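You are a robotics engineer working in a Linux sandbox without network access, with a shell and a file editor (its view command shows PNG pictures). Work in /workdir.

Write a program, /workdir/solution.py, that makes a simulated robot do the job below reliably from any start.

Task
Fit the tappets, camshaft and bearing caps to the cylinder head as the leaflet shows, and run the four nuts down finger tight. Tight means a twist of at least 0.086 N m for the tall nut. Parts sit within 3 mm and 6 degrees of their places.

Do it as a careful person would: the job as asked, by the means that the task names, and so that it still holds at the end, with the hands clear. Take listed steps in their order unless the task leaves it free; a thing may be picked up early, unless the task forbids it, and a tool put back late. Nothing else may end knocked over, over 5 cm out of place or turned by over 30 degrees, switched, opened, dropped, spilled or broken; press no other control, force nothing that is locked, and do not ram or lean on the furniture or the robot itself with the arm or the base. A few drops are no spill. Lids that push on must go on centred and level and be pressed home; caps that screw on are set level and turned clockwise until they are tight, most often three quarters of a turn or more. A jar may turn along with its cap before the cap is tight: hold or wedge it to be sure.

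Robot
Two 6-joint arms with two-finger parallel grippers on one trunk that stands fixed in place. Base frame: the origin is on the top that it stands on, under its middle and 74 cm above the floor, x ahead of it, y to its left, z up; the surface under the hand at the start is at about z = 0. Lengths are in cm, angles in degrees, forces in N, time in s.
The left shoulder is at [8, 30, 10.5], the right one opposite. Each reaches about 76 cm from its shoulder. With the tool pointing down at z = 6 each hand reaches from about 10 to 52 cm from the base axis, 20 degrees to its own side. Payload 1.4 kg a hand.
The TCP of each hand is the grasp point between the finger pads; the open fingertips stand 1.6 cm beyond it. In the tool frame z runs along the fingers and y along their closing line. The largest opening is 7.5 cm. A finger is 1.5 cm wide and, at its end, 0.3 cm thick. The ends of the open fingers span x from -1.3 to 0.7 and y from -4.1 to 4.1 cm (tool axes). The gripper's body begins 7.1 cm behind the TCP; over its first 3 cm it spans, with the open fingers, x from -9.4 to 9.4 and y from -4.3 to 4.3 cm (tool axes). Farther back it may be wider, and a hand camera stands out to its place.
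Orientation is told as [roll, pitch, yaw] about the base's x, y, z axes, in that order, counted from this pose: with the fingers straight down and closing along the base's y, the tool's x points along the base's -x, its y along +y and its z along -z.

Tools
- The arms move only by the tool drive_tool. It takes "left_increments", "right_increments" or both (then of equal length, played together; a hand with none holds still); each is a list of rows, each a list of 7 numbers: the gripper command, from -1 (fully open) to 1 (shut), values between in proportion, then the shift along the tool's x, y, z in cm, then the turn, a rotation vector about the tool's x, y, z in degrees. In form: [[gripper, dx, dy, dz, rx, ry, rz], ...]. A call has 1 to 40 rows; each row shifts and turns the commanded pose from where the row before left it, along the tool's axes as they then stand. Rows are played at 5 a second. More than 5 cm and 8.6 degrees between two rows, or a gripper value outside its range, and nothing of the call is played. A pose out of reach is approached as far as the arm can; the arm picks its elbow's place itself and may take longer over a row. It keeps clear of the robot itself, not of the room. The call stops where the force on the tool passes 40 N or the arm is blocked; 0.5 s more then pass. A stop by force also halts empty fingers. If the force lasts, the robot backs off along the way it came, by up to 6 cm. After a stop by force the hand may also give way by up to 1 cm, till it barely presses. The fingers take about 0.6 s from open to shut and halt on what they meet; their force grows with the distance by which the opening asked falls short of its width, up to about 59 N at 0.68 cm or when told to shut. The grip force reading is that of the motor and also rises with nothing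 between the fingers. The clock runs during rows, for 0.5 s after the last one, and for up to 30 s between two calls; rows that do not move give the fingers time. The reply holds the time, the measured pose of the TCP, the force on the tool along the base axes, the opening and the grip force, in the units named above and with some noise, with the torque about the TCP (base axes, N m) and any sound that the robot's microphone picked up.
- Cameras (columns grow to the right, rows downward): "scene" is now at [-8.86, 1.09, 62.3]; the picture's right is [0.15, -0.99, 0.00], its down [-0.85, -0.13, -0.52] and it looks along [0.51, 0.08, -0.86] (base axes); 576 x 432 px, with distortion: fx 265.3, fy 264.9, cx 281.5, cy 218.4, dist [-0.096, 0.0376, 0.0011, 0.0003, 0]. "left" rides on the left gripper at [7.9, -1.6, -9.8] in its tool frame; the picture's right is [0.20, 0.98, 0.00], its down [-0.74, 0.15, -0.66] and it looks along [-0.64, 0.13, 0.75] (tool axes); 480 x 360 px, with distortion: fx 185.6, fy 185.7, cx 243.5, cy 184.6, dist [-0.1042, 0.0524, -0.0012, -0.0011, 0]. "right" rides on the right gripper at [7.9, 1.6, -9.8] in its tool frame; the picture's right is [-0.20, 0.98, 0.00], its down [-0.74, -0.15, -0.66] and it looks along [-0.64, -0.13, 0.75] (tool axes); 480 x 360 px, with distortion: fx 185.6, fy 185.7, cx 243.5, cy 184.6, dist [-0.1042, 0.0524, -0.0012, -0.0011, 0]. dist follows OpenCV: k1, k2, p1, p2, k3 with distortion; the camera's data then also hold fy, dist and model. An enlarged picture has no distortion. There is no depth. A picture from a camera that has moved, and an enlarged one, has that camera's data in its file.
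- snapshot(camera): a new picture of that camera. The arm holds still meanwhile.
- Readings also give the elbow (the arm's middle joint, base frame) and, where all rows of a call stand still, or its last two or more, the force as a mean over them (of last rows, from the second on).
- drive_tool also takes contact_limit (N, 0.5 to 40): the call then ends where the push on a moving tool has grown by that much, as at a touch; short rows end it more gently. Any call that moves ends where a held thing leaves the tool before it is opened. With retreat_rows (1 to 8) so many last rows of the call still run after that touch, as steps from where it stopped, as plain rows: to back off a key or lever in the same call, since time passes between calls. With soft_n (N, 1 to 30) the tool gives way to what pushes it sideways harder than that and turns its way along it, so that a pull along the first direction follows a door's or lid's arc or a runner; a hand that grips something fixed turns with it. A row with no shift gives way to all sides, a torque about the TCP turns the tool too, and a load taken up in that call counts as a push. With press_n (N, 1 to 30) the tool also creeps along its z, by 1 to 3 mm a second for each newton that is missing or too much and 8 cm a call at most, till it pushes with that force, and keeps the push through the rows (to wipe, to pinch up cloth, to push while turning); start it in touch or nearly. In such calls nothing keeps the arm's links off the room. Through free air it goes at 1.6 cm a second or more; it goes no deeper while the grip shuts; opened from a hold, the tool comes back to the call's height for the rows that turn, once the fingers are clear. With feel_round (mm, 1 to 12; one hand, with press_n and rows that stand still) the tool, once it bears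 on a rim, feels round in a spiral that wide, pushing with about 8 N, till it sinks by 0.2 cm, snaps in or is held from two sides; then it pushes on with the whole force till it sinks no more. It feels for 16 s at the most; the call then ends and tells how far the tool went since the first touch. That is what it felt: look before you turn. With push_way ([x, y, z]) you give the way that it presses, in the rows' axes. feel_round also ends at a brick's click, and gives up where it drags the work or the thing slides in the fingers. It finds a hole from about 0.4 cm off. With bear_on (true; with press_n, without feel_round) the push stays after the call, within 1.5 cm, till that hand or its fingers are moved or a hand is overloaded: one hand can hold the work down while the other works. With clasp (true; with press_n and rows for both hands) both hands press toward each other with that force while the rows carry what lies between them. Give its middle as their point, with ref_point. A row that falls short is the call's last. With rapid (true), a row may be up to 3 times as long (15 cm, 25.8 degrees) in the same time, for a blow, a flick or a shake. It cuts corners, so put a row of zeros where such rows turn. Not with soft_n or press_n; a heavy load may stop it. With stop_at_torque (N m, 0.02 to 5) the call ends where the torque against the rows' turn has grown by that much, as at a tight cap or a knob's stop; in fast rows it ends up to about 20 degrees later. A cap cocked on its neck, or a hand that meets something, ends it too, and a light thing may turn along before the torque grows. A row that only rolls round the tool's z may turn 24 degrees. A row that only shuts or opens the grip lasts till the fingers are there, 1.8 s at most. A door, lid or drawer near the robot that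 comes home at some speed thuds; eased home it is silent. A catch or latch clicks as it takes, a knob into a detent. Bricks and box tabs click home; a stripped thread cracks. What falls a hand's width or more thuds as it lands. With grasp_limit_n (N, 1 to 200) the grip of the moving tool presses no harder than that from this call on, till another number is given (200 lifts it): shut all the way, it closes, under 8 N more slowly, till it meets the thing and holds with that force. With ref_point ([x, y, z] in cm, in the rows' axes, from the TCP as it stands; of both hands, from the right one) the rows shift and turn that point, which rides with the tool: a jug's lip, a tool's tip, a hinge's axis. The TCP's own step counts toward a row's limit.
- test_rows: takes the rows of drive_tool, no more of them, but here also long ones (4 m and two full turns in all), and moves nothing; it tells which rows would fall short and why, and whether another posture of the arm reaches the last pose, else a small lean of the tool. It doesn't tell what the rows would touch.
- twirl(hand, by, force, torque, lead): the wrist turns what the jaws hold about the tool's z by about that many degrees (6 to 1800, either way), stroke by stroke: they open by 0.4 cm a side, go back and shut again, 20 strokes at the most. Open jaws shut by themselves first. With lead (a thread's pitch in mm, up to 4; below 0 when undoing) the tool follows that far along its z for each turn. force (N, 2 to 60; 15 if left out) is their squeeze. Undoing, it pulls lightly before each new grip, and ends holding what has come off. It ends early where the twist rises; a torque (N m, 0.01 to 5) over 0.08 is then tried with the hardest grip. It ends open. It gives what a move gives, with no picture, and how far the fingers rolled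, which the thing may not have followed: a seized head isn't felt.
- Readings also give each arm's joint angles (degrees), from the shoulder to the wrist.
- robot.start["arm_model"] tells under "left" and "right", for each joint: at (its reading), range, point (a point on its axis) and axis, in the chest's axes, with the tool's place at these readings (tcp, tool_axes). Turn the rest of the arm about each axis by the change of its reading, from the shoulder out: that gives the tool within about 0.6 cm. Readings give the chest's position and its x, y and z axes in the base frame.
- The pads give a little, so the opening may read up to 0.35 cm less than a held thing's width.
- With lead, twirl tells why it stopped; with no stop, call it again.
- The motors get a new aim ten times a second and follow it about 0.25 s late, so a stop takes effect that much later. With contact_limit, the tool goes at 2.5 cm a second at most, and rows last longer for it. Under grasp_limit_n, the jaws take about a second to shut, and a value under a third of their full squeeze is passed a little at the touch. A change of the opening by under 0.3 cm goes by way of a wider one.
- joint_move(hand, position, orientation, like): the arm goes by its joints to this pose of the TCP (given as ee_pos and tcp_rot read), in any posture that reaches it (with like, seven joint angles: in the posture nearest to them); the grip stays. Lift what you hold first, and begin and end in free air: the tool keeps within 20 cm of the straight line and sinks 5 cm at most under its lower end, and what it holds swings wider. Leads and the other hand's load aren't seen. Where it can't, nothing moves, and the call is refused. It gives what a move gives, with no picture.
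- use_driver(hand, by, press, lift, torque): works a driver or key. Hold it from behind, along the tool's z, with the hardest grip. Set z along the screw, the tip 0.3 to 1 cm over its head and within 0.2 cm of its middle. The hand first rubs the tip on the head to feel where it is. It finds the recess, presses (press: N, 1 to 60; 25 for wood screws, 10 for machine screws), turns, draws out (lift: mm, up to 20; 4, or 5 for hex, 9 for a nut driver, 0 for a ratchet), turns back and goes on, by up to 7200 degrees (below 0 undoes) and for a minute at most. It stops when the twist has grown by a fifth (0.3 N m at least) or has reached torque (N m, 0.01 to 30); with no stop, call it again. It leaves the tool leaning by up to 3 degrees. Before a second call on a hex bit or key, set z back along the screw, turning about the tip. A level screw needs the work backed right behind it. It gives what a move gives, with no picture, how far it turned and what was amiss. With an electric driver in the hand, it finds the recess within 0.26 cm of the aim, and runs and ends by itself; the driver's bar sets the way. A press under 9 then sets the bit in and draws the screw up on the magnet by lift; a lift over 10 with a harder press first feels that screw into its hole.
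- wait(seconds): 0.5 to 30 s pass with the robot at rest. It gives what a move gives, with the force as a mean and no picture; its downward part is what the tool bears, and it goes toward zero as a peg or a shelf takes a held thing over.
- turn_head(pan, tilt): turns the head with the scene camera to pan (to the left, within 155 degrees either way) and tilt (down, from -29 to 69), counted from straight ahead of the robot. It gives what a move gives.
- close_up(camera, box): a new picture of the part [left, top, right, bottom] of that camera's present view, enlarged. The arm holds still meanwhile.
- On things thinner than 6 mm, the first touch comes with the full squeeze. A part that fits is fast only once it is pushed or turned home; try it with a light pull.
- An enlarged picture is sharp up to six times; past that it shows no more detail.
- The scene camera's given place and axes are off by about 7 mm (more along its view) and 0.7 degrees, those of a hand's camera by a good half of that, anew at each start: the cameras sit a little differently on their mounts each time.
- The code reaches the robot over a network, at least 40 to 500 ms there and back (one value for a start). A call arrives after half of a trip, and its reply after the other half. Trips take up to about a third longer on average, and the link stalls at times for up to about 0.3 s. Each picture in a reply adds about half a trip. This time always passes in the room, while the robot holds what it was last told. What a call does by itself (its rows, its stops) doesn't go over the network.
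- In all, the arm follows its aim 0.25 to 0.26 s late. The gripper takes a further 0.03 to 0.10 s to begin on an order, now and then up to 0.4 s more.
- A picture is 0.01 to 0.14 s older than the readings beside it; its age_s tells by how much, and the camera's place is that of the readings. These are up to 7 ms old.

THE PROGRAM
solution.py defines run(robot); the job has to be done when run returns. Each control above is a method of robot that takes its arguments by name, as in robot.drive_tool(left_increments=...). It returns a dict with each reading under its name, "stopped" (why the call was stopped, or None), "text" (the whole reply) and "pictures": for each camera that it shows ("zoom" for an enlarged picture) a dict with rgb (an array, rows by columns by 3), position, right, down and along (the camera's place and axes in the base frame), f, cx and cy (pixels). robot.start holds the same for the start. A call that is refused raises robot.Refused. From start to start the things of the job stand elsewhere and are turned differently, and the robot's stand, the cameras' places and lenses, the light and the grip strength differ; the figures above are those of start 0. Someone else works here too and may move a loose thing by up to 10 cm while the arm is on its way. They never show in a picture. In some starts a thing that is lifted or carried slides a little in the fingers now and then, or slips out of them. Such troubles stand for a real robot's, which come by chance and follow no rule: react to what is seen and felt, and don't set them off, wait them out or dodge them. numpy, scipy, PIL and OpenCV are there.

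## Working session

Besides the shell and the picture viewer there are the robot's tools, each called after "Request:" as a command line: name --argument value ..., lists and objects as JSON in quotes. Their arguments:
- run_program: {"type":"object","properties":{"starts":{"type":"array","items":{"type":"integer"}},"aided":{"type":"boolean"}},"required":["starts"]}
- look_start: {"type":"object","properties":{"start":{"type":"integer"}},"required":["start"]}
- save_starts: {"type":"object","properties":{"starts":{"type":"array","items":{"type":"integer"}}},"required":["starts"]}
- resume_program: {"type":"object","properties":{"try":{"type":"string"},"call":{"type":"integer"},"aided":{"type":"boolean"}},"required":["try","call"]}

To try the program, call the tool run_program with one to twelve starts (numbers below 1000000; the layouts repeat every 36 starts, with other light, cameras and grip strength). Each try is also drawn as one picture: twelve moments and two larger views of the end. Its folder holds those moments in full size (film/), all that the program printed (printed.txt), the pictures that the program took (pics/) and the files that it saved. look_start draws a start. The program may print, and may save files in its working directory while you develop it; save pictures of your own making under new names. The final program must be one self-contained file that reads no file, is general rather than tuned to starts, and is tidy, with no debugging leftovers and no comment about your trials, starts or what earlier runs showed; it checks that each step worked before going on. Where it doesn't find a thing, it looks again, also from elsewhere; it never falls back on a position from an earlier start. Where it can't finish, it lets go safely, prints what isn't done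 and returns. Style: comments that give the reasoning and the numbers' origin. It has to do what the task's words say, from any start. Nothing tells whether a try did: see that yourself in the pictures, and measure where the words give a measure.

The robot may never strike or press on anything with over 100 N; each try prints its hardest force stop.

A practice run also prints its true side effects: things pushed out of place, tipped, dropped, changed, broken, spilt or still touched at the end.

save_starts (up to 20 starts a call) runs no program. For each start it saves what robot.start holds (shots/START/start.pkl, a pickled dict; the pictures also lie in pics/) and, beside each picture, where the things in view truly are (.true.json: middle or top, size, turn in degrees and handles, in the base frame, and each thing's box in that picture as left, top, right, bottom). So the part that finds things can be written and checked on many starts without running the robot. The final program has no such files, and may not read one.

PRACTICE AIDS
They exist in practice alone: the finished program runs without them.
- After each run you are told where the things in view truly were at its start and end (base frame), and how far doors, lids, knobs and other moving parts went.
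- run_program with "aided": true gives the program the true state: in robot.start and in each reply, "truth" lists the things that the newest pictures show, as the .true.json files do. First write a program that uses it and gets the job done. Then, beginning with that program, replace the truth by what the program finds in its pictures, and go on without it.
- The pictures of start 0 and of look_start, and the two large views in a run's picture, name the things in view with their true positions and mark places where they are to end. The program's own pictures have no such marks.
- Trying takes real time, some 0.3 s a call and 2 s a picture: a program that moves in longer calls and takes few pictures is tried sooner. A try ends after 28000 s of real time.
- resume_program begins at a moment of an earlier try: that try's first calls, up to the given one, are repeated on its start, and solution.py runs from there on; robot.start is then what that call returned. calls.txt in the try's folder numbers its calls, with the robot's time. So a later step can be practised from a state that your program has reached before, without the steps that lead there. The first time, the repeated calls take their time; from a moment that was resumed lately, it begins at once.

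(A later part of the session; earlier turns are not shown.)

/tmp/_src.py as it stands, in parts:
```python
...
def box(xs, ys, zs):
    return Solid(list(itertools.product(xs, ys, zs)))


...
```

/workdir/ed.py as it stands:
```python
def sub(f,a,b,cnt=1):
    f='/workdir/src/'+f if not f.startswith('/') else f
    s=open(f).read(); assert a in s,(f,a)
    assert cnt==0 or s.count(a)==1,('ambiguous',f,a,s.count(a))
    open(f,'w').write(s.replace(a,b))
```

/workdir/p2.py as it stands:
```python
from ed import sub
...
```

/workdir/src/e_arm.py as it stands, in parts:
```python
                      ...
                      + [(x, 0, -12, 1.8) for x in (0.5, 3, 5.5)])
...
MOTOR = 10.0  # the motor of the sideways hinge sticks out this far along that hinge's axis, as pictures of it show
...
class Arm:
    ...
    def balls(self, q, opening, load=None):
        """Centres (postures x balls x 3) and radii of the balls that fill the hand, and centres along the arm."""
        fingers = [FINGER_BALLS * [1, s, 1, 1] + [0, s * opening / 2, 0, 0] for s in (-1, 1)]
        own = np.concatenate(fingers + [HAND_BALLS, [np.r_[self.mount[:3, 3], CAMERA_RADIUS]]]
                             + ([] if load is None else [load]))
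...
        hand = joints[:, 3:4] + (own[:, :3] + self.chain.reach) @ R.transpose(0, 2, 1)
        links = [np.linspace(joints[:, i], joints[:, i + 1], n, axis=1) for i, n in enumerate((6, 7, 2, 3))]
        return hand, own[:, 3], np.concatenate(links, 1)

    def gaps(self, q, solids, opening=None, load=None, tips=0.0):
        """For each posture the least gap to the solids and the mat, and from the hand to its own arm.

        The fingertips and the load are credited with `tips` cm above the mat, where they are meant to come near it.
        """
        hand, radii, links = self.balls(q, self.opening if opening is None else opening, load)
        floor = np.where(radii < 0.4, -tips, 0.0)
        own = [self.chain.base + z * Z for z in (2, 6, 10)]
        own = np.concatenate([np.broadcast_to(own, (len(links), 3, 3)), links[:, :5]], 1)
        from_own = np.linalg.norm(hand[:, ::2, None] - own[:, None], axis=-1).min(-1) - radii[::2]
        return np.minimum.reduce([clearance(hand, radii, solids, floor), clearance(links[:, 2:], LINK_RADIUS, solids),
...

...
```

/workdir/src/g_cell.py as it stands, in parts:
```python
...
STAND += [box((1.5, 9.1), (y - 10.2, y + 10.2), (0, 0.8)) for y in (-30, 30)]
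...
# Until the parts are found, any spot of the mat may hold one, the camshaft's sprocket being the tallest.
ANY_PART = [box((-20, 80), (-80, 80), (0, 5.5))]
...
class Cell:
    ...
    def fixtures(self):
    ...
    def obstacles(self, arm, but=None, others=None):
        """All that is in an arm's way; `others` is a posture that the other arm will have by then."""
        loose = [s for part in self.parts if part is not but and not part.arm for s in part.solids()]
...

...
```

```bash
cd /workdir && cat > /tmp/p.py <<'E'
from ed import sub
sub('e_arm.py','CAMERA_RADIUS, LINK_RADIUS = 2.4, 3.8','CAMERA_RADIUS, LINK_RADIUS = 2.4, 4.2')
sub('e_arm.py','MOTOR - 3)','MOTOR - 2)')
sub('e_arm.py','- LINK_RADIUS - 2.5])','- LINK_RADIUS - 2.1])')
sub('g_cell.py','''# Until the parts are found,''','''# Round each plate the arm's foot is felt to take up more room than shows; it hides nothing, but a hand must keep off.
FEET = [box((1.5, 10.5), (y - 10.8, y + 10.8), (0, 6.3)) for y in (-30, 30)]
# Until the parts are found,''')
sub('g_cell.py','return self.fixtures() + loose + self.unknown','return self.fixtures() + FEET + loose + self.unknown')
E
cp /tmp/p.py p2.py; python3 p2.py; grep -n "FEET\|LINK_RADIUS\|MOTOR" src/*.py; cat src/h_find.py | sed -n 1,289p
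```

```text
src/e_arm.py:26:CAMERA_RADIUS, LINK_RADIUS = 2.4, 4.2
src/e_arm.py:27:MOTOR = 10.0  # the motor of the sideways hinge sticks out this far along that hinge's axis, as pictures of it show
src/e_arm.py:148:        joints, R = self.skeleton(np.atleast_2d(q), MOTOR - 2)
src/e_arm.py:163:        return np.minimum.reduce([clearance(hand, radii, solids, floor), clearance(links[:, 2:], LINK_RADIUS, solids),
src/e_arm.py:164:                                  from_own.min(-1) - LINK_RADIUS - 2.1])
src/e_arm.py:169:        joints, T = self.skeleton(q, MOTOR - 4)[0], self.tool(q)
src/g_cell.py:11:FEET = [box((1.5, 10.5), (y - 10.8, y + 10.8), (0, 6.3)) for y in (-30, 30)]
src/g_cell.py:126:        return self.fixtures() + FEET + loose + self.unknown + self.other(arm).solids(others)


# ---------------------------------------------------------------- finding the loose parts

def greenness(view, sigma=0.8):
    """Log of green over red: about 0.45 on the mat and 0 on metal, whatever the light."""
    soft = view.soft(sigma)
    return np.log((soft[..., 1] + 12) / (soft[..., 0] + 12))


def silhouette(view, solids, grow=0.0):
    """The pixels that solids (base axes) cover, each grown by so many cm."""
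    mask = np.zeros(view.size[::-1], np.uint8)
    for solid in solids:
        q = apply(inv(view.pose), solid.corners)
        front, back = q[q[:, 2] >= 2], q[q[:, 2] < 2]
        if len(front):
            share = (2 - front[:, 2:]) / (back[:, 2] - front[:, 2:])  # cut off 2 cm before the lens
            q = np.r_[front, (front[:, None] + (back - front[:, None]) * share[..., None]).reshape(-1, 3)]
            pixels = view.pixel(q[:, None] + ring_points((0, 0, 0), grow, 6)).reshape(-1, 2)
            cv2.fillConvexPoly(mask, cv2.convexHull(np.rint(pixels).astype(np.int32)), 1)
    return mask > 0


def mat_in(view):
    """The mat as a thin solid: the hull of the picture's large green areas."""
    green = greenness(view, 1.5)
    green = (green > np.percentile(green, 90) - 0.17).astype(np.uint8)
    _, labels, stats, _ = cv2.connectedComponentsWithStats(cv2.erode(green, np.ones((3, 3))))
    ground, down = on_plane(view, grid_of(view), 0.0)
    points = ground[down & (labels > 0) & (stats[labels, cv2.CC_STAT_AREA] > 300)][:, :2]
    outline = cv2.approxPolyDP(cv2.convexHull(points.astype(np.float32)), 1.0, True)[:, 0]
    return Solid([(x, y, z) for x, y in outline for z in (-50, 50)])


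def leaflet_in(view, model, head, screens):
    """The card stands behind the head and faces the same way, give or take."""
    guesses = [inv(view.pose) @ head @ flat_pose(x, y, 0, yaw)
               for x in (27, 34) for y in (-6, 6) for yaw in (-10, 0, 10)]
    return search(view, model, guesses, prior_of((6, 6, 0.5), (0.7, 0.7, 6)), 8.0, screens, 8, 13 * Z)


def lying(model, lie, yaw, spot):
    """A model in one of its ways to lie, turned by the yaw, with its middle over the spot."""
    T = flat_pose(0, 0, 0, yaw) @ lie
    return pose((np.asarray(spot) - apply(T, model.middle)) * [1, 1, 0]) @ T


class Patch:
    """A connected part of a picture that shows something unknown, lying on the mat or on one of the solids."""

    def __init__(self, view, mask, solids=()):
        self.view, self.mask, pixels = view, mask, np.argwhere(mask)[:, ::-1]
        level, some = 1.2, pixels[::1 + len(pixels) // 60]  # the middle of a part is about 1.2 cm over its support
        if solids:
            levels = np.arange(15, level, -0.5)
            near = clearance(np.array([on_plane(view, some, z)[0] for z in levels])[..., None, :], 0.0, solids) < level
            level = max(levels[np.maximum.accumulate(near).mean(1) > 0.4], default=level)
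        self.points = on_plane(view, pixels, level)[0]
        self.middle = self.points.mean(0)
        self.area = len(pixels) * (np.linalg.norm(self.middle - view.pose[:3, 3]) / view.f) ** 2
        way = np.linalg.eigh(np.cov((self.points - self.middle)[:, :2].T) + 1e-6 * np.eye(2))[1][:, 1]
        self.yaw, self.length = yaw_of(way), np.ptp(self.points[:, :2] @ way)
        colours = np.log(view.soft(0.7)[mask] + 12)
        self.brass = np.mean(colours[:, 0] - colours[:, 2] > 0.45)

    def middle_at(self, level):
        """Its middle, if what it shows is at that height."""
        eye = self.view.pose[:3, 3]
        return eye + (self.middle - eye) * (eye[2] - level) / (eye[2] - self.middle[2])

    def yaw_for(self, model):
        """A long part lies along a long patch; of any other it tells no direction."""
        return self.yaw if min(model.length, self.length) > 5 else None


def patches_of(view, mask, solids=()):
    """The patches of a mask that are no mere specks, the largest first."""
    count, labels, stats, _ = cv2.connectedComponentsWithStats(mask.astype(np.uint8))
    found = [Patch(view, labels == i, solids) for i in range(1, count) if stats[i, cv2.CC_STAT_AREA] > 5]
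    return sorted((patch for patch in found if patch.area > 0.6), key=lambda patch: -patch.area)


class Finder(Cell):
    """Looks for the loose parts."""

    def __init__(self, robot):
        super().__init__(robot)
        self.large, self.small = Tappet("large tappet", 1.45), Tappet("small tappet", 1.2)
        self.camshaft, self.cap, self.nut = Camshaft(), Cap(), Nut()
        self.wanted = {self.large: 2, self.small: 2, self.camshaft: 1, self.cap: 2, self.nut: 4}
        self.lost = set()  # the kinds of part that have been dropped, and so may lie in any way
        self.doubted = []  # parts that were not as the pole had seen them
        self.unseen = None

    def missing(self):
        return [model for model, count in self.wanted.items() if sum(p.model is model for p in self.parts) < count]

    def on_head(self, T):
        x, y, z = apply(inv(self.head), T[:3, 3])
        return abs(x) < 7 and -14 < y < 17 and z > 4

    def known(self, view):
        """All that a view should show, apart from the camera's own housing."""
        arms = [s for arm in self.arms.values() for s in arm.solids() if s.distance(view.pose[:3, 3]) > 1]
        return self.fixtures() + self.part_solids() + arms

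    def find_room(self):
        """The mat with the wall behind it, and the leaflet."""
        bearing = yaw_of(apply(self.head, 30 * X))
        for pan, tilt in ((0, 60), (bearing, 50), (bearing - 20, 45), (bearing + 20, 55)):
            view = self.aim_scene(pan, tilt)
            if self.mat is None:
                self.mat = mat_in(view)
            screens = moved([s for arm in self.arms.values() for s in arm.solids()], inv(view.pose))
            fit = leaflet_in(view, self.leaflet_model, self.head, screens)
            self.shown(view, self.leaflet_model, fit, screens)  # dev
            if fit.score > 0.6 and fit.count > 80:
                self.leaflet = levelled(view.pose @ fit.T)
                return
        raise Trouble("the leaflet is not to be seen")

    def strange(self, view):
        """For each pixel 1 where bare mat should show and does not, -1 where it does, and 0 elsewhere."""
        ground, down = on_plane(view, grid_of(view), 0.0)
        free = down & (self.mat.distance(ground) < -2.5) & ~silhouette(view, self.known(view), 0.6)
        if free.sum() < 100:
            return np.zeros(free.shape, int)
        green, light = greenness(view), view.soft(0.8)[..., 1]
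        strange = (green < np.median(green[free]) - 0.15) | (light < 0.3 * np.median(light[free]))
        return np.where(cv2.morphologyEx(strange.astype(np.uint8), cv2.MORPH_CLOSE, np.ones((3, 3))), 1, -1) * free

    def patches(self, view):
        return patches_of(view, self.strange(view) > 0)

    def fit_part(self, view, model, guesses, reach, screens, prior=None, tries=3, any_roll=True):
        """The best fit from guesses in base axes. Without a prior the part is taken to lie level as guessed."""
        def level(T):
            return prior_at(view.pose @ T, (2, 2, 0.15), (0.5, 0.5, 10), model.middle)

        fit = search(view, model, [inv(view.pose) @ T for T in guesses], level if prior is None else prior,
                     reach, screens, tries, model.middle, isinstance(model, Tappet))
        if isinstance(model, Camshaft) and any_roll and fit.score > 0.3:  # only the lobes show how it is rolled
            rolled = [fit.T @ pose(R=about(Y, roll)) for roll in range(0, 360, 30)]
            fit = best_of(fit_edges(view, model, T, prior_of(0.3, (1, 15, 2)), 5.0, screens) for T in rolled)
            other = fit_edges(view, model, fit.T @ flat_pose(0, 0, 0, 180), prior_of(0.3, (1, 15, 2)), 5.0, screens)
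            fit = other if other.merit > fit.merit + 0.03 else fit  # and only the collars which end is which
        return fit

    def admit(self, eye, model, T):
        """Note a part that has been seen from afar, unless this sight from the pole has been of no use before."""
        middle = apply(T, model.middle)
        if not eye.arm and any(p.model is model and np.linalg.norm(p.middle - middle) < 1.5 for p in self.doubted):
            return False
        self.parts.append(Part(model, T, float(model not in self.lost and T[2, 2] > 0.9)))
        return True

    def lies_at(self, model, rank, spot, yaw=None):
        """Guesses for a part in one of its lies; `yaw` is the direction of its length, if that is known."""
        lie, period = model.lies[rank]
        yaws = range(0, max(period, 1), 15) if yaw is None else \
            [yaw + flip + off for flip in range(0, period, 180) for off in (0, -6, 6, -14, 14)]
        return [lying(model, lie, yaw, spot) for yaw in yaws]

    def identify(self, view, patch):
        """Note the small part that explains the patch, if there is one. It is upright unless it clearly is not."""
        screens = moved(self.known(view), inv(view.pose))
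        models = [m for m in self.missing() if (m is self.nut) == (patch.brass > 0.4) or patch.length > 5]
        best = (0.0, None, None)
        for rank in range(4):
            for model in models:
                likely = rank == 0 or model in self.lost
                if model is self.camshaft or rank >= len(model.lies) or (not likely and best[0] > 0.6):
                    continue
                level = apply(model.lies[rank][0], model.middle)[2]
                guesses = self.lies_at(model, rank, patch.middle_at(level), patch.yaw_for(model) if level < 2 else None)
                fit = self.fit_part(view, model, guesses, 1.0 + 0.5 * min(abs(model.length - patch.length), 8), screens)
                T = view.pose @ fit.T
                covered = (silhouette(view, moved(model.solids, T), 0.2) & patch.mask).sum() / patch.mask.sum()
                merit = fit.proof * min(1.0, 0.75 + covered / 2) * (covered > 0.1) - 0.1 * (not likely)
                self.shown(view, model, fit, screens, f"rank {rank} merit {merit:.2f} covered {covered:.2f}")  # dev
                if merit > best[0]:
                    best = (merit, model, T)
        return best[0] > 0.55 and self.admit(view.eye, *best[1:])

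    def find_camshaft(self, view, patches):
        """Much of it may be hidden: try every way that it could lie through a patch without crossing bare mat."""
        strange = self.strange(view)
        strange[cv2.dilate((strange > 0).astype(np.uint8), np.ones((3, 3))) > 0] = 1
        yaws = np.arange(0, 180, 4.0)
        ways = spin(2, yaws)[:, None, :, 1]
        spots = np.array([patch.middle_at(2.0) for patch in patches[:8]])  # its axis is about 2 cm up
        middles = spots[:, None, None] + ways * np.arange(-12, 12.5)[:, None]
        points = middles[..., None, :] + ways[..., None, :] * np.linspace(-11.5, 11.5, 24)[:, None]
        pixels = np.rint(view.pixel(apply(inv(view.pose), points))).astype(int)
        u, v = np.moveaxis(np.clip(pixels, 0, view.size - 1), -1, 0)
        seen = strange[v, u] * view.inside(pixels)
        merit = (seen > 0).sum(-1) - 2 * (seen < 0).sum(-1) + 4 * np.minimum(clearance(points, 1.1, self.fixtures()), 0)
        for _ in range(2):
            best = np.unravel_index(merit.argmax(), merit.shape)
            if merit[best] < 2:
                return
            spot, yaw = middles[best], yaws[best[1]]
            merit[(np.linalg.norm(middles - spot, axis=-1) < 5) & (np.abs(wrap(yaws - yaw, 180)) < 15)[:, None]] = 0
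            if self.check_camshaft(view.eye, self.lies_at(self.camshaft, 0, spot, yaw), 3.0):
                return

    def check_camshaft(self, eye, guesses, reach, prior=None):
        view = eye.zoom(apply(guesses[0], corners_of(self.camshaft.solids)), 1 + reach)
        screens = moved(self.known(view), inv(view.pose))
        fit = self.fit_part(view, self.camshaft, guesses, reach, screens, prior, 6)
        self.shown(view, self.camshaft, fit, screens)  # dev
        return fit.score > 0.65 and fit.count > 80 and self.admit(eye, self.camshaft, view.pose @ fit.T)

    def scan(self, eye):
        """Take a picture, and a close-up of each patch in it."""
        view = eye.snapshot()
        hidden = silhouette(view, self.known(view), 1.5)
        q = apply(inv(view.pose), self.unseen)
        u, v = np.clip(np.rint(view.pixel(q)).astype(int), 0, view.size - 1).T
        self.unseen = self.unseen[hidden[v, u] | (q[:, 2] < 2) | ~view.inside(view.pixel(q), 10)]
        patches = self.patches(view)
        if self.camshaft in self.missing() and patches and patches[0].length > 11:
            self.find_camshaft(view, patches)
        for patch in self.patches(view)[:20]:
            if self.missing() in ([], [self.camshaft]):
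                break
            if silhouette(view, self.known(view), 0.6)[patch.mask].mean() > 0.8:
                continue
            close, reach = eye.zoom(patch.points, 3.0), 1.5 + patch.length / 2
            for _ in range(3):  # parts that lie close together make one patch
                near = [p for p in self.patches(close) if np.linalg.norm(p.middle - patch.middle) < reach]
                if not (near and self.identify(close, near[0])):
                    break
        if self.camshaft in self.missing() and self.patches(view):
            self.find_camshaft(view, self.patches(view))

    def go_and_see(self, points, screens, worth, heights=(10, 26)):
        """Take the camera that can see the points best to them, and give its arm; `worth` rates the rays to them."""
        n, rng, views = 2000, self.rng, []
        for arm in self.arms.values():
            spots = rng.choice(points, n) + rng.uniform((-12, -12, heights[0]), (8, 12, heights[1]), (n, 3))
            q = postures_at(arm, spots, rng.uniform(-10, 50, n), rng.normal(0, 12, n), rng.uniform(-110, 110, n))
            q = np.r_[q[:200], [parked(arm)]]
            eye, hiding = self.eyes[arm.side], screens + self.other(arm).solids()
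            for posture in q[arm.gaps(q, self.obstacles(arm)) > 2.5]:
                camera = arm.tool(posture) @ arm.mount
                pixels, shown = eye.pixels(points, camera)
                shown &= (np.abs(pixels / eye.size - (0.5, 0.27)) < (0.4, 0.21)).all(1)  # above the fingers
                shown[shown] = in_sight(camera[:3, 3], points[shown], hiding)
                views.append((worth(points[shown] - camera[:3, 3]).sum(), arm, posture))
        for merit, arm, posture in best_first(views)[:5]:
            if merit > 0 and arm.route(posture, self.obstacles(arm), 2.5):
                arm.travel(posture, self.obstacles(arm), 2.5)
                return arm
        return None

    def survey(self):
        """Find the parts on the mat anew, from the pole."""
        for arm in self.arms.values():
            self.park(arm)
        self.parts, self.unknown = [part for part in self.parts if self.on_head(part.pose)], ANY_PART
        cells = np.array([(x, y, 1.0) for x in np.arange(-15, 75, 2.0) for y in np.arange(-70, 71, 2.0)])
        reach = np.min([np.linalg.norm(cells - arm.chain.base, axis=1) for arm in self.arms.values()], axis=0)
        cells = cells[(self.mat.distance(cells) < -3) & (reach > 7) & (reach < 60)]
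        self.unseen = cells[clearance(cells[:, None], 0.0, self.fixtures(), -9) > 0.7]
        self.aim_scene(0)
        if self.camshaft in self.missing():
            rest = self.head @ REST
            self.check_camshaft(self.eyes["scene"], [rest, rest @ flat_pose(0, 0, 0, 180)], 1.0, prior_of(0.3, 1))
        self.scan(self.eyes["scene"])

    def search_hidden(self):
        """Look behind the parked arms, then with the hands wherever the pole can't see."""
        if self.missing():
            for arm in self.arms.values():
                self.park(arm, -15)
            self.scan(self.eyes["scene"])
            for arm in self.arms.values():
                self.park(arm)
        for _ in range(10):
            if not self.missing() or not len(self.unseen):
                break
            screens = [Solid(s.corners, s.planes - (0, 0, 0, 0.7)) for s in self.fixtures()]
            arm = self.go_and_see(self.unseen, screens, lambda rays: np.linalg.norm(rays, axis=1) < 50)
            self.note("viewpoint", arm and arm.side, len(self.unseen), [m.name for m in self.missing()])  # dev
            if arm:
                self.scan(self.eyes[arm.side])
                self.park(arm)
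```

```bash
cd /workdir && sed -n 1,400p runs/028_start83/dev.txt | grep -v sees | sed -n 1,110p | cut -c1-230
```

```text
89 t99 viewpoint left 511 ['small tappet'] 
94 t103 survey: missing [] head [ 26.03   0.34] -0.17 cpu 16.21 
      camshaft [ 43.62  16.32   1.81] yaw -85 tilt 9 (array([ 0.02,  0.32, -0.19]), 95.0, 10)
      cap [ 25.95  21.61   0.82] yaw -77 tilt 0 (array([-0.05,  0.01, -0.08]), 104.0, 0)
      cap [ 41.50 -20.32   0.85] yaw 173 tilt 0 (array([-0.20, -0.02, -0.05]), -7.0, 0)
      large tappet [ 24.76 -33.26   1.29] yaw 90 tilt 0 (array([-0.24,  0.04, -0.01]), -160.0, 0)
      large tappet [ 35.00  28.98   1.28] yaw 90 tilt 0 (array([-0.10, -0.02, -0.02]), -26.0, 0)
      small tappet [ 36.11 -43.34   1.20] yaw 90 tilt 0 (array([-0.19, -0.04, -0.10]), 159.0, 0)
      nut [  3.58  17.46   0.74] yaw 129 tilt 0 (array([-0.02,  0.16,  0.04]), -171.0, 0)
      nut [ 21.73  40.63   0.72] yaw 96 tilt 0 (array([ 0.03,  0.03,  0.02]), -24.0, 0)
      nut [15.87 -8.65  0.72] yaw 134 tilt 0 (array([-0.13,  0.05,  0.02]), 15.0, 0)
      nut [43.39 -9.24  0.70] yaw 71 tilt 0 (array([-0.21, -0.04, -0.00]), 70.0, 0)
      small tappet [ 14.68  32.85   1.29] yaw 90 tilt 0 (array([-0.42, -0.05, -0.01]), -130.0, 0)
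97 t103 move large tappet left 4.27 [35.00 28.98 -0.02] the large tappet at 2.4 cm lean 0.00 [ -2.00  15.00 110.00  52.00  91.00   2.00] [-54.00  23.00  83.00  70.00  91.00  -5.00] 
   102 stage err [-0.02 -0.02  0.11] [ 0.11  0.03 -0.28] F [-4.00  1.00  1.00] op 4.5 0.1
   104 stage err [ 0.00 -0.13  0.05] [ 0.32  0.39 -0.19] F [ 1.00  1.00  2.00] op 4.5 0.1
   105 shut err [-0.00 -0.14  0.02] [-0.10  0.35  0.11] F [ 1.00  0.00  3.00] op 2.76 60.0
   106 lifted  F [-2.00  0.00 -4.00] op 2.76 60.0
   117 hover err [ 0.03 -0.03 -0.06] [-0.01  0.08  0.05] F [ 4.00 -5.00  0.00] op 2.76 60.2
   119 peck err [-0.01 -0.01 -0.78] [ 0.00 -0.22 -0.09] F [ 4.00 -4.00  2.00] op 2.76 60.1
   120 seat err [-0.02  0.00  0.04] [ 0.00 -0.22 -0.09] F [ 2.00 -3.00  1.00] op 2.76 60.2
124 t132    seat off [-0.00  0.01 -0.06] [-0.23  0.65 -0.00] [('large b', [26.0, 2.7, 7.3], -86.0, 0)]
128 t137 move large tappet right 4.38 [ 24.75 -33.26  -0.01] the large tappet at -2.4 cm lean 0.00 [-11.00  -5.00 132.00  51.00  89.00   1.00] [ 54.00  25.00  81.00  72.00  89.00   6.00] 
   133 stage err [-0.09 -0.04 -0.05] [ 0.12  0.26  0.00] F [ 0.00 -1.00  2.00] op 4.5 0.1
   135 stage err [-0.03 -0.04 -0.16] [ 0.07  0.41 -0.02] F [-1.00  0.00  3.00] op 4.5 0.1
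   136 shut err [-0.12 -0.08 -0.20] [ 0.28  0.50  0.08] F [-1.00 -0.00  3.00] op 2.76 59.9
   137 lifted  F [-1.00  0.00 -3.00] op 2.76 60.0
   148 hover err [ 0.06  0.01 -0.19] [-0.02  0.04  0.17] F [ 3.00  5.00  0.00] op 2.76 60.3
   150 peck err [ 0.10 -0.07 -0.65] [ 0.27 -0.17  0.21] F [ 2.00  4.00  0.00] op 2.76 59.9
   150 seat err [ 0.10 -0.07  0.15] [ 0.27 -0.17  0.21] F [ 2.00  4.00  0.00] op 2.76 59.9
154 t164    seat off [-0.00  0.02 -0.09] [ 0.00 -0.52 -0.00] [('large b', [26.0, -2.1, 7.3], -85.0, 0)]
157 t169 move small tappet right 4.36 [ 36.11 -43.35  -0.10] the small tappet at -9.6 cm lean 8.00 [-25.00  16.00 107.00  46.00  90.00   2.00] [ 47.00   4.00 106.00  59.00  89.00  -1.00] 
   162 stage err [-0.11 -0.04 -0.17] [ 0.14  0.25  0.09] F [-0.00 -1.00  3.00] op 3.96 0.1
   164 stage err [-0.15  0.05 -0.26] [-0.15  0.29 -0.11] F [ 0.00 -1.00  2.00] op 3.96 0.1
   165 shut err [-0.15  0.07 -0.26] [-0.09  0.39  0.18] F [ 0.00 -1.00  1.00] op 2.28 60.1
   166 lifted  F [ 3.00 -2.00 -2.00] op 2.28 60.2
   174 hover err [-0.00 -0.03 -0.02] [ 0.02  0.16  0.08] F [-0.00 -0.00  1.00] op 2.28 59.5
   175 peck err [ 0.02 -0.02 -0.73] [ 0.05  0.16  0.08] F [-0.00  2.00  4.00] op 2.28 60.1
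   175 seat err [ 0.02 -0.02 -0.08] [ 0.05  0.16  0.08] F [-0.00  2.00  4.00] op 2.28 60.1
179 t191    seat off [-0.00 -0.00 -0.04] [ 0.37  0.03 -0.00] [('small b', [26.0, -9.3, 7.3], -126.0, 0)]
Setback: no hand can bring the small tappet.
182 t194 TROUBLE at ['step', 'fit_next'] [('left', array([ 26.06,  36.82,  16.13])), ('right', array([ 25.94, -37.03,  16.32]))] 
205 t219 viewpoint right 515 ['small tappet'] 
214 t226 viewpoint left 368 ['small tappet'] 
218 t230 survey: missing [] head [ 25.98   0.36] -0.14 cpu 35.31 
      camshaft [ 43.62  16.35   1.85] yaw -85 tilt 7 (array([ 0.02,  0.35, -0.15]), 95.0, 10)
      cap [ 25.89  21.63   0.82] yaw -77 tilt 0 (array([-0.11,  0.03, -0.08]), 104.0, 0)
      cap [ 41.46 -20.30   0.85] yaw 173 tilt 0 (array([-0.24,  0.00, -0.05]), -7.0, 0)
      nut [  3.52  17.46   0.74] yaw 129 tilt 0 (array([-0.08,  0.16,  0.04]), -171.0, 0)
      nut [ 21.65  40.64   0.71] yaw 96 tilt 0 (array([-0.05,  0.04,  0.01]), -24.0, 0)
      nut [15.82 -8.64  0.72] yaw 135 tilt 0 (array([-0.18,  0.06,  0.02]), 15.0, 0)
      nut [43.35 -9.22  0.70] yaw 70 tilt 0 (array([-0.25, -0.02, -0.00]), 70.0, 0)
      small tappet [ 14.59  32.71   1.26] yaw 90 tilt 0 (array([-0.51, -0.19, -0.04]), -130.0, 0)
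Setback: no hand can bring the small tappet.
218 t230 TROUBLE at ['step', 'fit_next'] [('left', array([ 25.95,  36.90,  15.85])), ('right', array([ 25.87, -37.07,  16.33]))] 
243 t257 viewpoint left 513 ['small tappet'] 
251 t262 viewpoint right 388 ['small tappet'] 
259 t268 viewpoint left 272 ['small tappet'] 
271 t281 viewpoint right 239 ['small tappet'] 
279 t290 viewpoint left 232 ['small tappet'] 
290 t303 viewpoint right 227 ['small tappet'] 
296 t308 survey: missing [] head [ 25.98   0.36] -0.14 cpu 64.88 
      camshaft [ 43.62  16.36   1.85] yaw -85 tilt 7 (array([ 0.02,  0.36, -0.15]), 95.0, 10)
      cap [ 25.89  21.63   0.82] yaw -77 tilt 0 (array([-0.11,  0.03, -0.08]), 104.0, 0)
      cap [ 41.46 -20.30   0.85] yaw 173 tilt 0 (array([-0.24,  0.00, -0.05]), -7.0, 0)
      nut [  3.52  17.46   0.74] yaw 129 tilt 0 (array([-0.08,  0.16,  0.04]), -171.0, 0)
      nut [ 21.65  40.64   0.71] yaw 96 tilt 0 (array([-0.05,  0.04,  0.01]), -24.0, 0)
      nut [15.82 -8.64  0.72] yaw 134 tilt 0 (array([-0.18,  0.06,  0.02]), 15.0, 0)
      nut [43.35 -9.22  0.69] yaw 130 tilt 0 (array([-0.25, -0.02, -0.01]), 70.0, 0)
      small tappet [ 15.07  32.82   1.14] yaw 90 tilt 0 (array([-0.03, -0.08, -0.16]), -130.0, 0)
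297 t308 move small tappet left 10.00 [15.07 32.82 -0.16] the small tappet at 9.6 cm lean 30.00 [ 28.00  12.00 133.00  68.00  89.00 -21.00] [-21.00  12.00 108.00  69.00 118.00 -59.00] 
   302 stage err [-0.15  0.07  0.13] [-0.33  0.38  0.23] F [ 1.00 -1.00  2.00] op 3.16 0.0
   304 stage err [-0.22 -0.11  0.12] [-0.09  0.48  0.09] F [ 0.00 -1.00  2.00] op 3.16 0.1
   305 shut err [-0.47 -0.24  0.44] [-0.59  1.53  0.18] F [-0.00 -2.00  4.00] op 2.34 59.9
   306 lifted  F [-0.00 -0.00 -3.00] op 2.32 60.1
   316 hover err [-0.04  0.02 -0.11] [-0.26 -0.11 -0.04] F [ 2.00  1.00  1.00] op 2.26 60.0
   317 peck err [ 0.01 -0.01 -0.58] [-0.03 -0.10 -0.16] F [-3.00  2.00  0.00] op 2.26 59.8
   318 seat err [ 0.02 -0.02  0.05] [ 0.05 -0.09 -0.07] F [ 1.00  0.00  2.00] op 2.26 59.9
322 t335    seat off [-0.04  0.00 -0.06] [-0.14  0.23  0.00] [('small b', [26.0, 9.9, 7.3], -121.0, 0)]
325 t339 move camshaft left 4.77 [ 43.54  17.35   1.79] the camshaft lean 19.65 [ -19.00   32.00   83.00   70.00   80.00 -109.00] [-61.00   6.00 101.00  50.00  91.00  35.00] 
   330 stage err [ 0.12 -0.02  0.04] [-0.00  0.01 -0.05] F [ 4.00 -1.00  2.00] op 3.36 0.0
   332 stage err [ 0.14  0.04  0.10] [ 0.18  0.10 -0.26] F [ 1.00  0.00  3.00] op 3.36 0.1
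   333 shut err [-0.03  0.09 -0.10] [-0.22 -0.07  0.01] F [-3.00  1.00  2.00] op 1.72 59.5
   334 lifted  F [ 0.00 -1.00 -9.00] op 1.72 60.3
   345 hover err [-0.08 -0.04 -0.08] [ 0.09 -0.16  0.18] F [ 4.00 -4.00 -2.00] op 1.72 60.1
   347 peck err [-0.10  0.03 -0.87] [-0.00 -0.27  0.16] F [ 2.00 -2.00 -4.00] op 1.72 60.1
   350 seat err [-0.15  0.01  0.15] [ 0.08 -0.43  0.01] F [ 1.00 -5.00 -0.00] op 1.72 60.4
355 t374    seat off [ 0.01  0.02 -0.18] [ 0.28  0.35  0.11] [('camshaf', [26.0, 1.7, 10.0], -90.0, 1)]
360 t379 move cap left 4.62 [25.89 21.63 -0.08] the cap at 6.0 cm lean 8.00 [-25.00 -13.00 139.00  45.00  86.00 -34.00] [-52.00   4.00  99.00  68.00  85.00 -47.00] 
   365 stage err [-0.28  0.15 -0.02] [-0.14  0.37  0.15] F [-1.00  3.00  1.00] op 3.8 0.0
   367 stage err [-0.05 -0.01 -0.05] [-0.32  0.30 -0.07] F [ 1.00  1.00  2.00] op 3.8 0.0
   368 shut err [-0.07 -0.00 -0.08] [-0.40  0.40 -0.05] F [-0.00  1.00  2.00] op 2.1 60.1
   369 lifted  F [-1.00  1.00 -4.00] op 2.1 59.3
   378 hover err [-0.04  0.00 -0.01] [-0.14  0.15 -0.06] F [ 3.00 -3.00  2.00] op 2.1 60.2
   379 peck err [-0.06 -0.05 -0.63] [ 0.09 -0.01  0.01] F [ 4.00 -3.00  2.00] op 2.1 59.5
   382 seat err [-0.08 -0.03  0.18] [ 0.43 -0.35 -0.03] F [ 3.00 -4.00  7.00] op 2.1 60.0
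386 t405    seat off [-0.00  0.01  0.04] [ 0.15 -0.19 -0.23] [('bearing', [25.9, 6.3, 10.9], 90.0, 0)]
389 t409 move cap right 4.79 [ 41.46 -20.30  -0.05] the cap at -6.0 cm lean 8.00 [ 21.00  26.00  96.00  53.00  82.00 -64.00] [ 46.00  13.00  90.00  70.00  94.00  43.00] 
   394 stage err [-0.05  0.04 -0.05] [-0.07  0.20 -0.10] F [ 0.00  0.00  1.00] op 3.78 0.1
   396 stage err [-0.08 -0.04 -0.16] [-0.01  0.26 -0.03] F [-4.00 -1.00  1.00] op 3.78 0.0
   397 shut err [-0.14 -0.06 -0.25] [-0.29  0.29  0.05] F [-3.00  1.00  1.00] op 2.14 60.6
   398 lifted  F [-0.00  1.00 -3.00] op 2.14 59.9
   406 hover err [ 0.01 -0.01 -0.23] [ 0.34  0.26 -0.34] F [ 2.00  4.00  2.00] op 2.14 60.4
   407 peck err [-0.01 -0.04 -0.74] [ 0.44  0.36 -0.35] F [ 2.00  4.00  1.00] op 2.14 59.9
   410 seat err [-0.06 -0.02  0.22] [-0.11  0.05 -0.28] F [ 4.00  6.00  5.00] op 2.14 59.9
414 t434    seat off [ 0.01 -0.09  0.04] [-0.60  0.26  0.16] [('bearing', [26.0, -5.8, 10.9], -90.0, 0)]
593 t438 move nut left 4.30 [ 21.65  40.64   0.01] the nut at -2.8, 6.0 cm lean 8.00 [ 38.00 -15.00 140.00  44.00  87.00 -23.00] [-56.00   5.00  93.00  71.00  92.00   9.00] 
   598 stage err [-0.05 -0.11  0.01] [-0.28  0.33  0.19] F [ 0.00 -0.00  3.00] op 3.3 0.0
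   600 stage err [-0.08 -0.05 -0.06] [ 0.19  0.57 -0.29] F [-1.00  2.00  2.00] op 3.3 0.0
   601 shut err [-0.04 -0.13 -0.11] [-0.38  0.40 -0.08] F [-2.00 -0.00  2.00] op 1.6 60.3
```

```bash
cd /workdir && sed -n 1,357p src/c_models.py
```

```text
# ---------------------------------------------------------------- the things, as measured in close-ups (cm)

DECK, RIM, TOWER_TOP, STUD_TOP = 6.0, 7.3, 9.92, 12.98  # heights on the head above the mat
TOWER_Y, STUD_X, STUD_RADIUS = 6.0, 2.8, 0.49
BORES = {-9.6: 1.228, -2.4: 1.477, 2.4: 1.477, 9.6: 1.228}  # place along the head: radius
REST = pose((13.0, -1.0, 3.7))  # where the wooden rest holds the camshaft, in the head's axes


class Head:
    """Origin on the mat between the middle bores, y toward the black slot, the ports toward -x."""

    def __init__(self):
        self.solids = [box((-5.5, 5.5), (-11.2, 14.0), (0, 5.0)), box((-4.4, 4.4), (-12.3, 15.1), (0, 5.0))]
        for y in (-TOWER_Y, TOWER_Y):
            self.solids.append(box((-4.08, 4.08), (y - 1.07, y + 1.07), (5, TOWER_TOP - 1.16)))
            for s in (-1, 1):
                self.solids.append(box((s * 1.16, s * 4.08), (y - 1.07, y + 1.07), (5, TOWER_TOP)))
                self.solids.append(drum((s * STUD_X, y, TOWER_TOP), (s * STUD_X, y, STUD_TOP), STUD_RADIUS))
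        # What also stands in a hand's way: deck, plate with its bolts, ports and the rings round the bores.
        self.plate = box((-6, 6), (-15, 17.5), (0, 0.7))
        self.bulk = self.solids[2:] + [self.plate, box((-5.6, 5.6), (-12.4, 15.2), (0, 5.1)),
                                       box((-4.9, 4.9), (-11.8, 14.6), (0, DECK))]
        self.bulk += [drum((x, y, 0), (x, y, 1.4), 0.9, 8) for x in (-4.6, 4.6) for y in (-13.7, 16.3)]
        self.bulk += [box((-7.0, 0), (y - 2, y + 2), (0, 5.1)) for y in (-7.2, 7.2)]
        self.bulk += [drum((0, y, DECK), (0, y, RIM), r + 0.55) for y, r in BORES.items()]

    def edges(self, eye):
        e = Edges()
        plate = [(-6.03, -15), (5.9, -15), (5.9, 17.47), (-6.03, 17.47)]
        e.prism(plate, 0.11, 0.7, eye, RED, None, 0.63, 0.3)
        for x in (-5.595, 5.54):
            e.line((x, -10.4, 5.04), (x, 13.2, 5.04), -x * X, ANY, 0.63)  # body
        for y in (-12.39, 15.19):
            e.line((-3.6, y, 5.04), (3.6, y, 5.04), -y * Y, ANY, 0.63)  # body
        slot = [(-3.49, 12.11), (3.45, 12.11), (3.45, 13.89), (-3.49, 13.89)]
        e.prism(slot, DECK, DECK + 0.01, eye, DARK, DARK, 0.37, 0.15)
        for y, r in BORES.items():
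            e.circle((0, y, RIM), r, DARK, 32)  # bore
            e.circle((0, y, RIM), r + 0.545, ANY, 24)  # boss
        for y, s in itertools.product((-TOWER_Y, TOWER_Y), (-1, 1)):
            top = [(s * x, y + 1.085 * w, TOWER_TOP) for x, w in ((1.14, -1), (4.075, -1), (4.075, 1), (1.14, 1))]
            for i, corner in enumerate(top):
                e.line(corner, top[i - 1], X, ANY, 0.37)  # tower
            for corner in top[1:3]:
                e.line((*corner[:2], DECK + 0.3), corner, X, ANY, 0.47)  # tower
            foot = np.array([s * STUD_X, y, 0])
            e.flanks(foot + (TOWER_TOP + 0.2) * Z, foot + (STUD_TOP - 0.2) * Z, STUD_RADIUS, eye, ANY, 0.31)  # stud
            e.circle(foot + STUD_TOP * Z, 0.393, ANY, 12)  # stud top
        return e


TOOL_DOWN = np.diag([-1.0, 1.0, -1.0])
FINGER_TIP, FINGER_FRONT = 1.525, 0.624
# The hand may lean as far as the gripper's body (one way) and its camera (the other) stay off the mat.
LEANS = np.array([0, 8, 15, 22, 30, 38, -8, -15, -22, -30])


def pinch(lean, at):
    """A tool pose that closes along y, its hand leaning toward its camera, the fingertips reaching down to `at`."""
    R = about(Y, -lean) @ TOOL_DOWN
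    return pose(np.add(at, 0.6 * abs(np.sin(np.radians(lean))) * Z) - R @ [0.04, 0, FINGER_TIP], R)


def yaws(step, span=360):
    return np.array([flat_pose(0, 0, 0, yaw) for yaw in range(0, span, step)])


def plain(model):
    """The model as seen against metal or the fingers, where its outline has no green to go by."""
    twin = copy.copy(model)
    twin.outline = ANY if model.outline is NOT_GREEN else model.outline
    return twin


class Grips:
    """The tool's poses on a part (`holds`), how unwelcome each is, the part's `width` between the fingers,
    and the `turns` of the part that give as good a hold again."""

    def __init__(self, holds, efforts, width, turns):
        self.holds, self.efforts = np.array(holds), np.broadcast_to(efforts, len(holds))
        self.width, self.turns = width, np.array(turns)


def grips_from_above(points, width, turns):
    """Across an upright part, the fingertips reaching down to one of the points."""
    holds = [pinch(lean, point) for point in points for lean in LEANS]
    return Grips(holds, np.resize(np.abs(LEANS) / 30, len(holds)), width, turns)


def grips_all_round(point, depth, width, turns, rolls=(0,)):
    """From any side, the fingertips going `depth` past a point. They close along y, turned about x by the rolls."""
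    ways = itertools.product(rolls, range(-180, 180, 6))
    holds = [pose(point, about(X, roll) @ about(Y, angle)) @ pinch(0, -depth * Z) for roll, angle in ways]
    return Grips(holds, 0.0, width, turns)


def grips_by_ends(middle, depth, width, period):
    """Along the axis of a part that looks the same after a turn by `period` degrees about it."""
    ways = itertools.product(range(0, period, 6), (-90, 90))
    holds = [pose(middle, about(Z, angle) @ about(X, side)) @ pinch(0, -depth * Z) for angle, side in ways]
    return Grips(holds, 0.0, width, yaws(period))


def on_floor(model, R):
    """A model turned by R, with its lowest point on the mat."""
    return pose(-(corners_of(model.solids) @ R.T)[:, 2].min() * Z, R)


# A part's model also has `lies`: its resting poses on the mat, upright first, each with the yaw after which it
# repeats; `waits`: the lies in which it may be left on its way to the head; and the `flips` that turn it over and
# leave it much the same outline. Its `righting` lists the ways to deal with it once it has toppled, the best first:
# the grips, the poses in which to let go (each with the lie that it then falls into), and lies for a stop.


class Tappet:
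    """Origin in the middle of its foot, z up. The foot has the wider chamfer, and the top carries a thin disc."""

    height, top, foot_chamfer, top_chamfer = 2.6, 2.57, 0.1, 0.055

    def __init__(self, name, radius):
        self.name, self.radius = name, radius
        self.solids = [drum((0, 0, 0), (0, 0, self.height), radius)]
        self.outline = ANY  # its polished side mirrors the mat
        self.middle, self.length = self.height / 2 * Z, 4.0
        self.grips = grips_from_above([(0, 0, 1.1), (0, 0, 1.55)], 2 * radius, yaws(15))
        # High up only if need be; and its tilt shows poorly where the camera looks along its axis.
        self.grips.efforts = self.grips.efforts + np.repeat([0, 4], len(LEANS)) + np.tile(LEANS < -10, 2)
        self.flips = [pose(self.height * Z, about(Y, 180))]
        self.lies = [(np.eye(4), 0), (on_floor(self, about(Y, 90)), 360), (self.flips[0], 0)]
        self.waits = [np.eye(4)]

    def righting(self, T):
        """Out of a tight spot it is first taken by its ends, and out of a bore by what stands out of that.

        The hand can't swing through a full right angle near the mat, so the tappet is let go while still tilted,
        by less than would tip it back (42 degrees for the small one).
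        """
        stand, side = [(on_floor(self, about(Y, tilt)), np.eye(4)) for tilt in (0, 10, 18, 26)], self.lies[1][0]
        return [(grips_all_round(self.middle, 0.75, 2 * self.radius, yaws(15)), stand, [side]),
                (grips_by_ends(self.middle, 0.3, self.height, 12), [(side, side)], [side]),
                (grips_all_round(self.middle + 0.6 * T[2, 2] * Z, 0.35, 2 * self.radius, yaws(15)), stand, [side])]

    def edges(self, eye):
        e, r = Edges(), self.radius
        e.flanks(0.25 * Z, (self.top - 0.2) * Z, r, eye, ANY, 0.15)

        def facing(out):
            return out @ eye > r

        for z, inward, chamfer in ((0.0, 1, self.foot_chamfer), (self.top, -1, self.top_chamfer)):
            e.circle((z + inward * chamfer) * Z, r, ANY, 40, keep=facing)  # shoulder
            if (z - eye[2]) * inward > 0:
                e.circle(z * Z, r - chamfer, ANY, 40)  # end
        if eye[2] > self.top:  # the large one's disc is as bright as its top, so only the step on the near side shows
            e.circle(self.height * Z, r - 0.295, ANY, 36, keep=facing if r > 1.3 else None)  # disc
        return e


class Nut:
    """Origin in the middle of its foot, z up, two flats facing y."""

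    name, height, across, hole = "nut", 1.4, 1.7, 0.528

    def __init__(self):
        self.corners = ring_points((0, 0, 0), self.across / np.sqrt(3), 6)
        self.solids = [Solid(np.r_[self.corners, self.corners + self.height * Z])]
        self.outline = BRASS
        self.middle, self.length = self.height / 2 * Z, 2.5
        self.grips = grips_from_above([(0, 0, 0.35)], self.across, yaws(60))
        self.lies = [(np.eye(4), 60), (on_floor(self, about(X, 90)), 180)]
        self.waits, self.flips = [np.eye(4)], []

    def righting(self, T):
        """On its side it shows its corners to the fingers. Either face may come up."""
        stand = [(on_floor(self, about(Y, face + tilt)), np.eye(4)) for face in (0, 180) for tilt in (0, 10, 18, 26)]
        side = self.lies[1][0]
        return [(grips_all_round(self.middle, 0.45, self.across + 0.15, yaws(30)), stand, [side]),
                (grips_by_ends(self.middle, 0.3, self.height, 60), [(side, side)], [side])]

    def edges(self, eye):
        e = Edges()
        e.prism(self.corners[:, :2], 0, self.height, eye, self.outline, ANY, 0.12)
        if not 0 <= eye[2] <= self.height:
            e.circle(self.height * (eye[2] > 0) * Z, self.hole, ANY, 20)
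        return e


class Cap:
    """Origin in the middle of its foot, z up, x through both holes."""

    name, height, length, width, hole, arch = "cap", 1.8, 8.15, 2.19, 0.55, 1.13

    def __init__(self):
        self.solids = [box((-self.length / 2, self.length / 2), (-self.width / 2, self.width / 2), (0, self.height))]
        self.outline = NOT_GREEN
        self.middle = self.height / 2 * Z
        # Beside the arch, for the camshaft's collars leave the fingers no room in the middle.
        self.grips = grips_from_above([(-2.5, 0, 0.45), (2.3, 0, 0.45)], self.width, yaws(180))
        self.flips = [pose(self.middle, about(X, roll)) @ pose(-self.middle) for roll in (90, 180, 270)]
        ways = ((X, 0, 180), (X, 90, 360), (X, 180, 180), (Y, 90, 360))
        self.lies = [(on_floor(self, about(axis, angle)), period) for axis, angle, period in ways]
        self.waits = [np.eye(4)]

    def righting(self, T):
        """Too long to be gripped by its ends, it is stood on one of them, and laid down from there."""
        upright, side, back, end = (lie for lie, _ in self.lies)
        wide, narrow = (grips_all_round(self.middle + 2.7 * X, depth, width, yaws(180), (roll, roll + 180))
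                        for depth, width, roll in ((0.4, self.width, 0), (0.55, self.height, 90)))
        for grips in (wide, narrow):  # not with the fingers reaching all along it
            grips.efforts = np.where(grips.holds[:, 0, 2] < 0.6, 0.0, np.inf)
        return [(wide, [(upright, upright)], [end, back]), (narrow, [(end, end)], [side])]

    def edges(self, eye):
        a, b = self.length / 2, self.width / 2
        e = Edges()
        e.prism([(-a, -b), (a, -b), (a, b), (-a, b)], 0, self.height, eye, self.outline, ANY, 0.23)
        e.drop(lambda p: (np.abs(p[:, 0]) < self.arch + 0.1) & (p[:, 2] < 0.1))
        if abs(eye[1]) > b:
            e.circle((0, np.sign(eye[1]) * b, 0), self.arch, ANY, 36, Y, keep=lambda out: out[:, 2] > 0.1)
        if eye[2] < 0:
            for x in (-self.arch, self.arch):
                e.line((x, 0.1 - b, 0), (x, b - 0.1, 0), X, ANY, 0.15)  # groove
        if not 0 <= eye[2] <= self.height:
            for x in (-STUD_X, STUD_X):
                e.circle((x, 0, self.height * (eye[2] > 0)), self.hole, ANY, 20)
        return e


class Camshaft:
    """Origin on its axis midway between the journals, y toward the sprocket, the noses up to either side."""

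    name, weight, weight_at = "camshaft", 5.3, 2 * Y  # newtons
    shaft, journal, collar, heel, sprocket = 0.89, 1.1, 1.465, 1.345, 2.75  # radii
    tail, wheel, half_journal, half_lobe, collar_out = -10.85, (12.75, 13.25), 1.2, 0.6, 1.41
    nose, nose_out = 0.55, 1.39  # the radius of a lobe's nose, and its middle's distance from the axis
    lobes = {-9.6: -70, -2.4: 70, 2.4: -70, 9.6: 70}  # place: the nose's angle from upright

    def __init__(self):
        self.solids = [drum(self.tail * Y, 13.4 * Y, self.shaft), drum(*np.outer(self.wheel, Y), self.sprocket)]
        self.solids += [drum((y - self.half_journal) * Y, (y + self.half_journal) * Y, self.journal)
                        for y in (-TOWER_Y, TOWER_Y)]
        self.collars = [TOWER_Y - self.collar_out, TOWER_Y + self.collar_out]
        self.solids += [drum((y - 0.12) * Y, (y + 0.12) * Y, self.collar - 0.03) for y in self.collars]
        self.profiles = [self.profile(y, angle) for y, angle in self.lobes.items()]
        self.solids += [Solid(np.r_[points[::2] - self.half_lobe * Y, points[::2] + self.half_lobe * Y])
                        for points, _ in self.profiles]
        self.outline = NOT_GREEN
        # On the bare shaft between the middle lobes, from any side and either way round.
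        # The more the hand leans, the farther on its tips go, to keep the fingers' edges off both lobes.
        ways = list(itertools.product(range(-180, 180, 10), (-90, 90), (10, 17, 25, 35)))
        holds = [pose(R=about(Y, roll) @ about(Z, yaw)) @ pinch(lean, (lean / 20 - 1, 0, -0.8))
                 for roll, yaw, lean in ways]
        self.grips = Grips(holds, [abs(lean - 17) / 30 for _, _, lean in ways], 2 * self.shaft, [np.eye(4)])
        self.middle, self.length = Y, 24.3
        self.lies, self.flips = [(self.on_mat(0), 360)], []
        # It stays put in any roll that has the round back of its last lobe on the mat, and the next one's nose off it.
        self.waits = [self.on_mat(roll) for roll in (*range(-50, 85, 22), 140, 160, 180)]

    def on_mat(self, roll):
        """On the mat it rests on its sprocket and its last lobe."""
        low = -(self.profiles[0][0] @ about(Y, roll)[2]).min()
        slope = (self.sprocket - low) / (self.wheel[0] + 9.6)
        return pose((low + 9.6 * slope) * Z, turn(slope * X) @ about(Y, roll))

    def profile(self, y, angle):
        """Points round a lobe and their outward directions: heel, flank, nose, flank."""
        flank = np.arccos((self.heel - self.nose) / self.nose_out)
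        angles = np.r_[np.linspace(flank, 2 * np.pi - flank, 22), [-flank] * 3,
                       np.linspace(-flank, flank, 8), [flank] * 3]
        out = np.c_[np.sin(angles), 0 * angles, np.cos(angles)]
        share = np.r_[[0] * 22, 0.25, 0.5, 0.75, [1] * 8, 0.75, 0.5, 0.25][:, None]
        points = (1 - share) * self.heel * out + share * (self.nose_out * Z + self.nose * out)
        return y * Y + points @ about(Y, angle).T, out @ about(Y, angle).T

    def edges(self, eye):
        e = Edges()

        def facing(out):
            return out @ eye > self.collar

        e.flanks((self.tail + 0.2) * Y, self.wheel[0] * Y, self.shaft, eye, self.outline, 0.3)
        for y in (-TOWER_Y, TOWER_Y):
            e.flanks((y - 1) * Y, (y + 1) * Y, self.journal, eye, self.outline, 0.2)
        for side in (-1, 1):
            e.circle((side * self.half_journal - TOWER_Y) * Y, self.journal, ANY, 24, Y, facing)  # journal end
        for y in self.collars:
            e.circle((y + 0.045 * np.sign(y - eye[1])) * Y, self.collar, ANY, 30, Y, facing)
        for points, out in self.profiles:
            lit = ((eye - points) * out).sum(1)
            for end in (-self.half_lobe, self.half_lobe):
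                seen = (lit > 0) | ((eye[1] - points[0, 1] - end) * end > 0)
                e.add(points[seen] + end * Y, np.cross(Y, out[seen]), -out[seen], ANY)  # lobe end
            for i in np.flatnonzero(lit * np.roll(lit, 1) < 0):
                p = (points[i] * lit[i - 1] - points[i - 1] * lit[i]) / (lit[i - 1] - lit[i])
                e.line(p - 0.45 * Y, p + 0.45 * Y, -out[i], self.outline, 0.149)  # lobe side
        return e


def rest_solids():
    """The wooden rest in the head's axes: a bolted board and two blocks with cheeks."""
    solids = [box((-3.2, 3.2), (-8, 8), (-3.7, -2.5))]
    for y in (-TOWER_Y, TOWER_Y):
        solids.append(box((-2.3, 2.3), (y - 0.7, y + 0.7), (-3.7, -1.15)))
        solids += [box((s * 1.2, s * 2.3), (y - 0.7, y + 0.7), (-3.7, 0.0)) for s in (-1, 1)]
    return moved(solids, REST)


class Leaflet:
    """A card that leans back over its foot. Origin under its middle, the printed side toward -x."""

    width, depth, height, ridge = 42.0, 19.3, 26.5, 5.0

    def __init__(self):
        w, d = self.width / 2, self.depth / 2
        self.solids = [Solid([(x, y, z) for y in (-w, w) for x, z in ((-d, 0), (d, 0), (self.ridge, self.height))])]

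    def edges(self, eye):
        w, d = self.width / 2, self.depth / 2
        e = Edges()
        e.line((-d, -w, 0), (-d, w, 0), Z, BRIGHT, 1.0)  # foot
        e.line((self.ridge, -w, self.height), (self.ridge, w, self.height), -Z, BRIGHT, 1.0)
        for s in (-1, 1):
            e.line((-d, s * w, 0), (self.ridge, s * w, self.height), -s * Y, BRIGHT, 0.7)  # side
        return e


# Cross-sections of a finger in the tool's axes: z, x of its slanting back edge, thickness.
FINGER = np.array([(FINGER_TIP, -0.55, 0.29), (-1.0, -2.7, 0.75), (-3.0, -4.6, 1.55), (-5.0, -8.0, 2.6),
                   (-5.9, -9.4, 2.7), (-6.7, -9.4, 2.7)])


class Fingers:
    """Both fingers at an opening, in the tool's axes."""

    def __init__(self, opening):
        self.half = opening / 2
        self.solids = []
        self.screens = [Solid([(x, s * (self.half + y), z) for z, back, thick in FINGER[i:i + 2]
                               for x in (back, FINGER_FRONT) for y in (0, thick)])
                        for s in (-1, 1) for i in range(len(FINGER) - 1)]

    def edges(self, eye):
        e = Edges()
        for s in (-1, 1):
            def stretch(a, b, inner, start, end, n):
                a, b = (np.array([x, s * (self.half + y), z]) for x, y, z in (a, b))
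                e.add(a + np.linspace(start, end, n)[:, None] * (b - a), unit(b - a), inner, DARK)

            stretch((FINGER_FRONT, 0.29, 1.5), (FINGER_FRONT, 0.618, -0.3), -s * Y, 0.2, 0.9, 10)
            stretch((FINGER_FRONT, 0.407, -0.3), (FINGER_FRONT, 2.175, -4.5), -s * Y, 0.25, 0.8, 16)
            stretch((FINGER_FRONT, 0.1, FINGER_TIP), (FINGER_FRONT, 0.25, FINGER_TIP), -Z, 0.2, 0.8, 3)
            if s * eye[1] < self.half - 0.3:
                stretch((-0.5, 0.006, 1.6), (-2.7, 0.046, -1.0), X, 0.15, 0.9, 12)
                stretch((0.7, 0.006, FINGER_TIP), (-0.5, 0.006, FINGER_TIP), -Z, 0.2, 0.7, 5)
        return e
```

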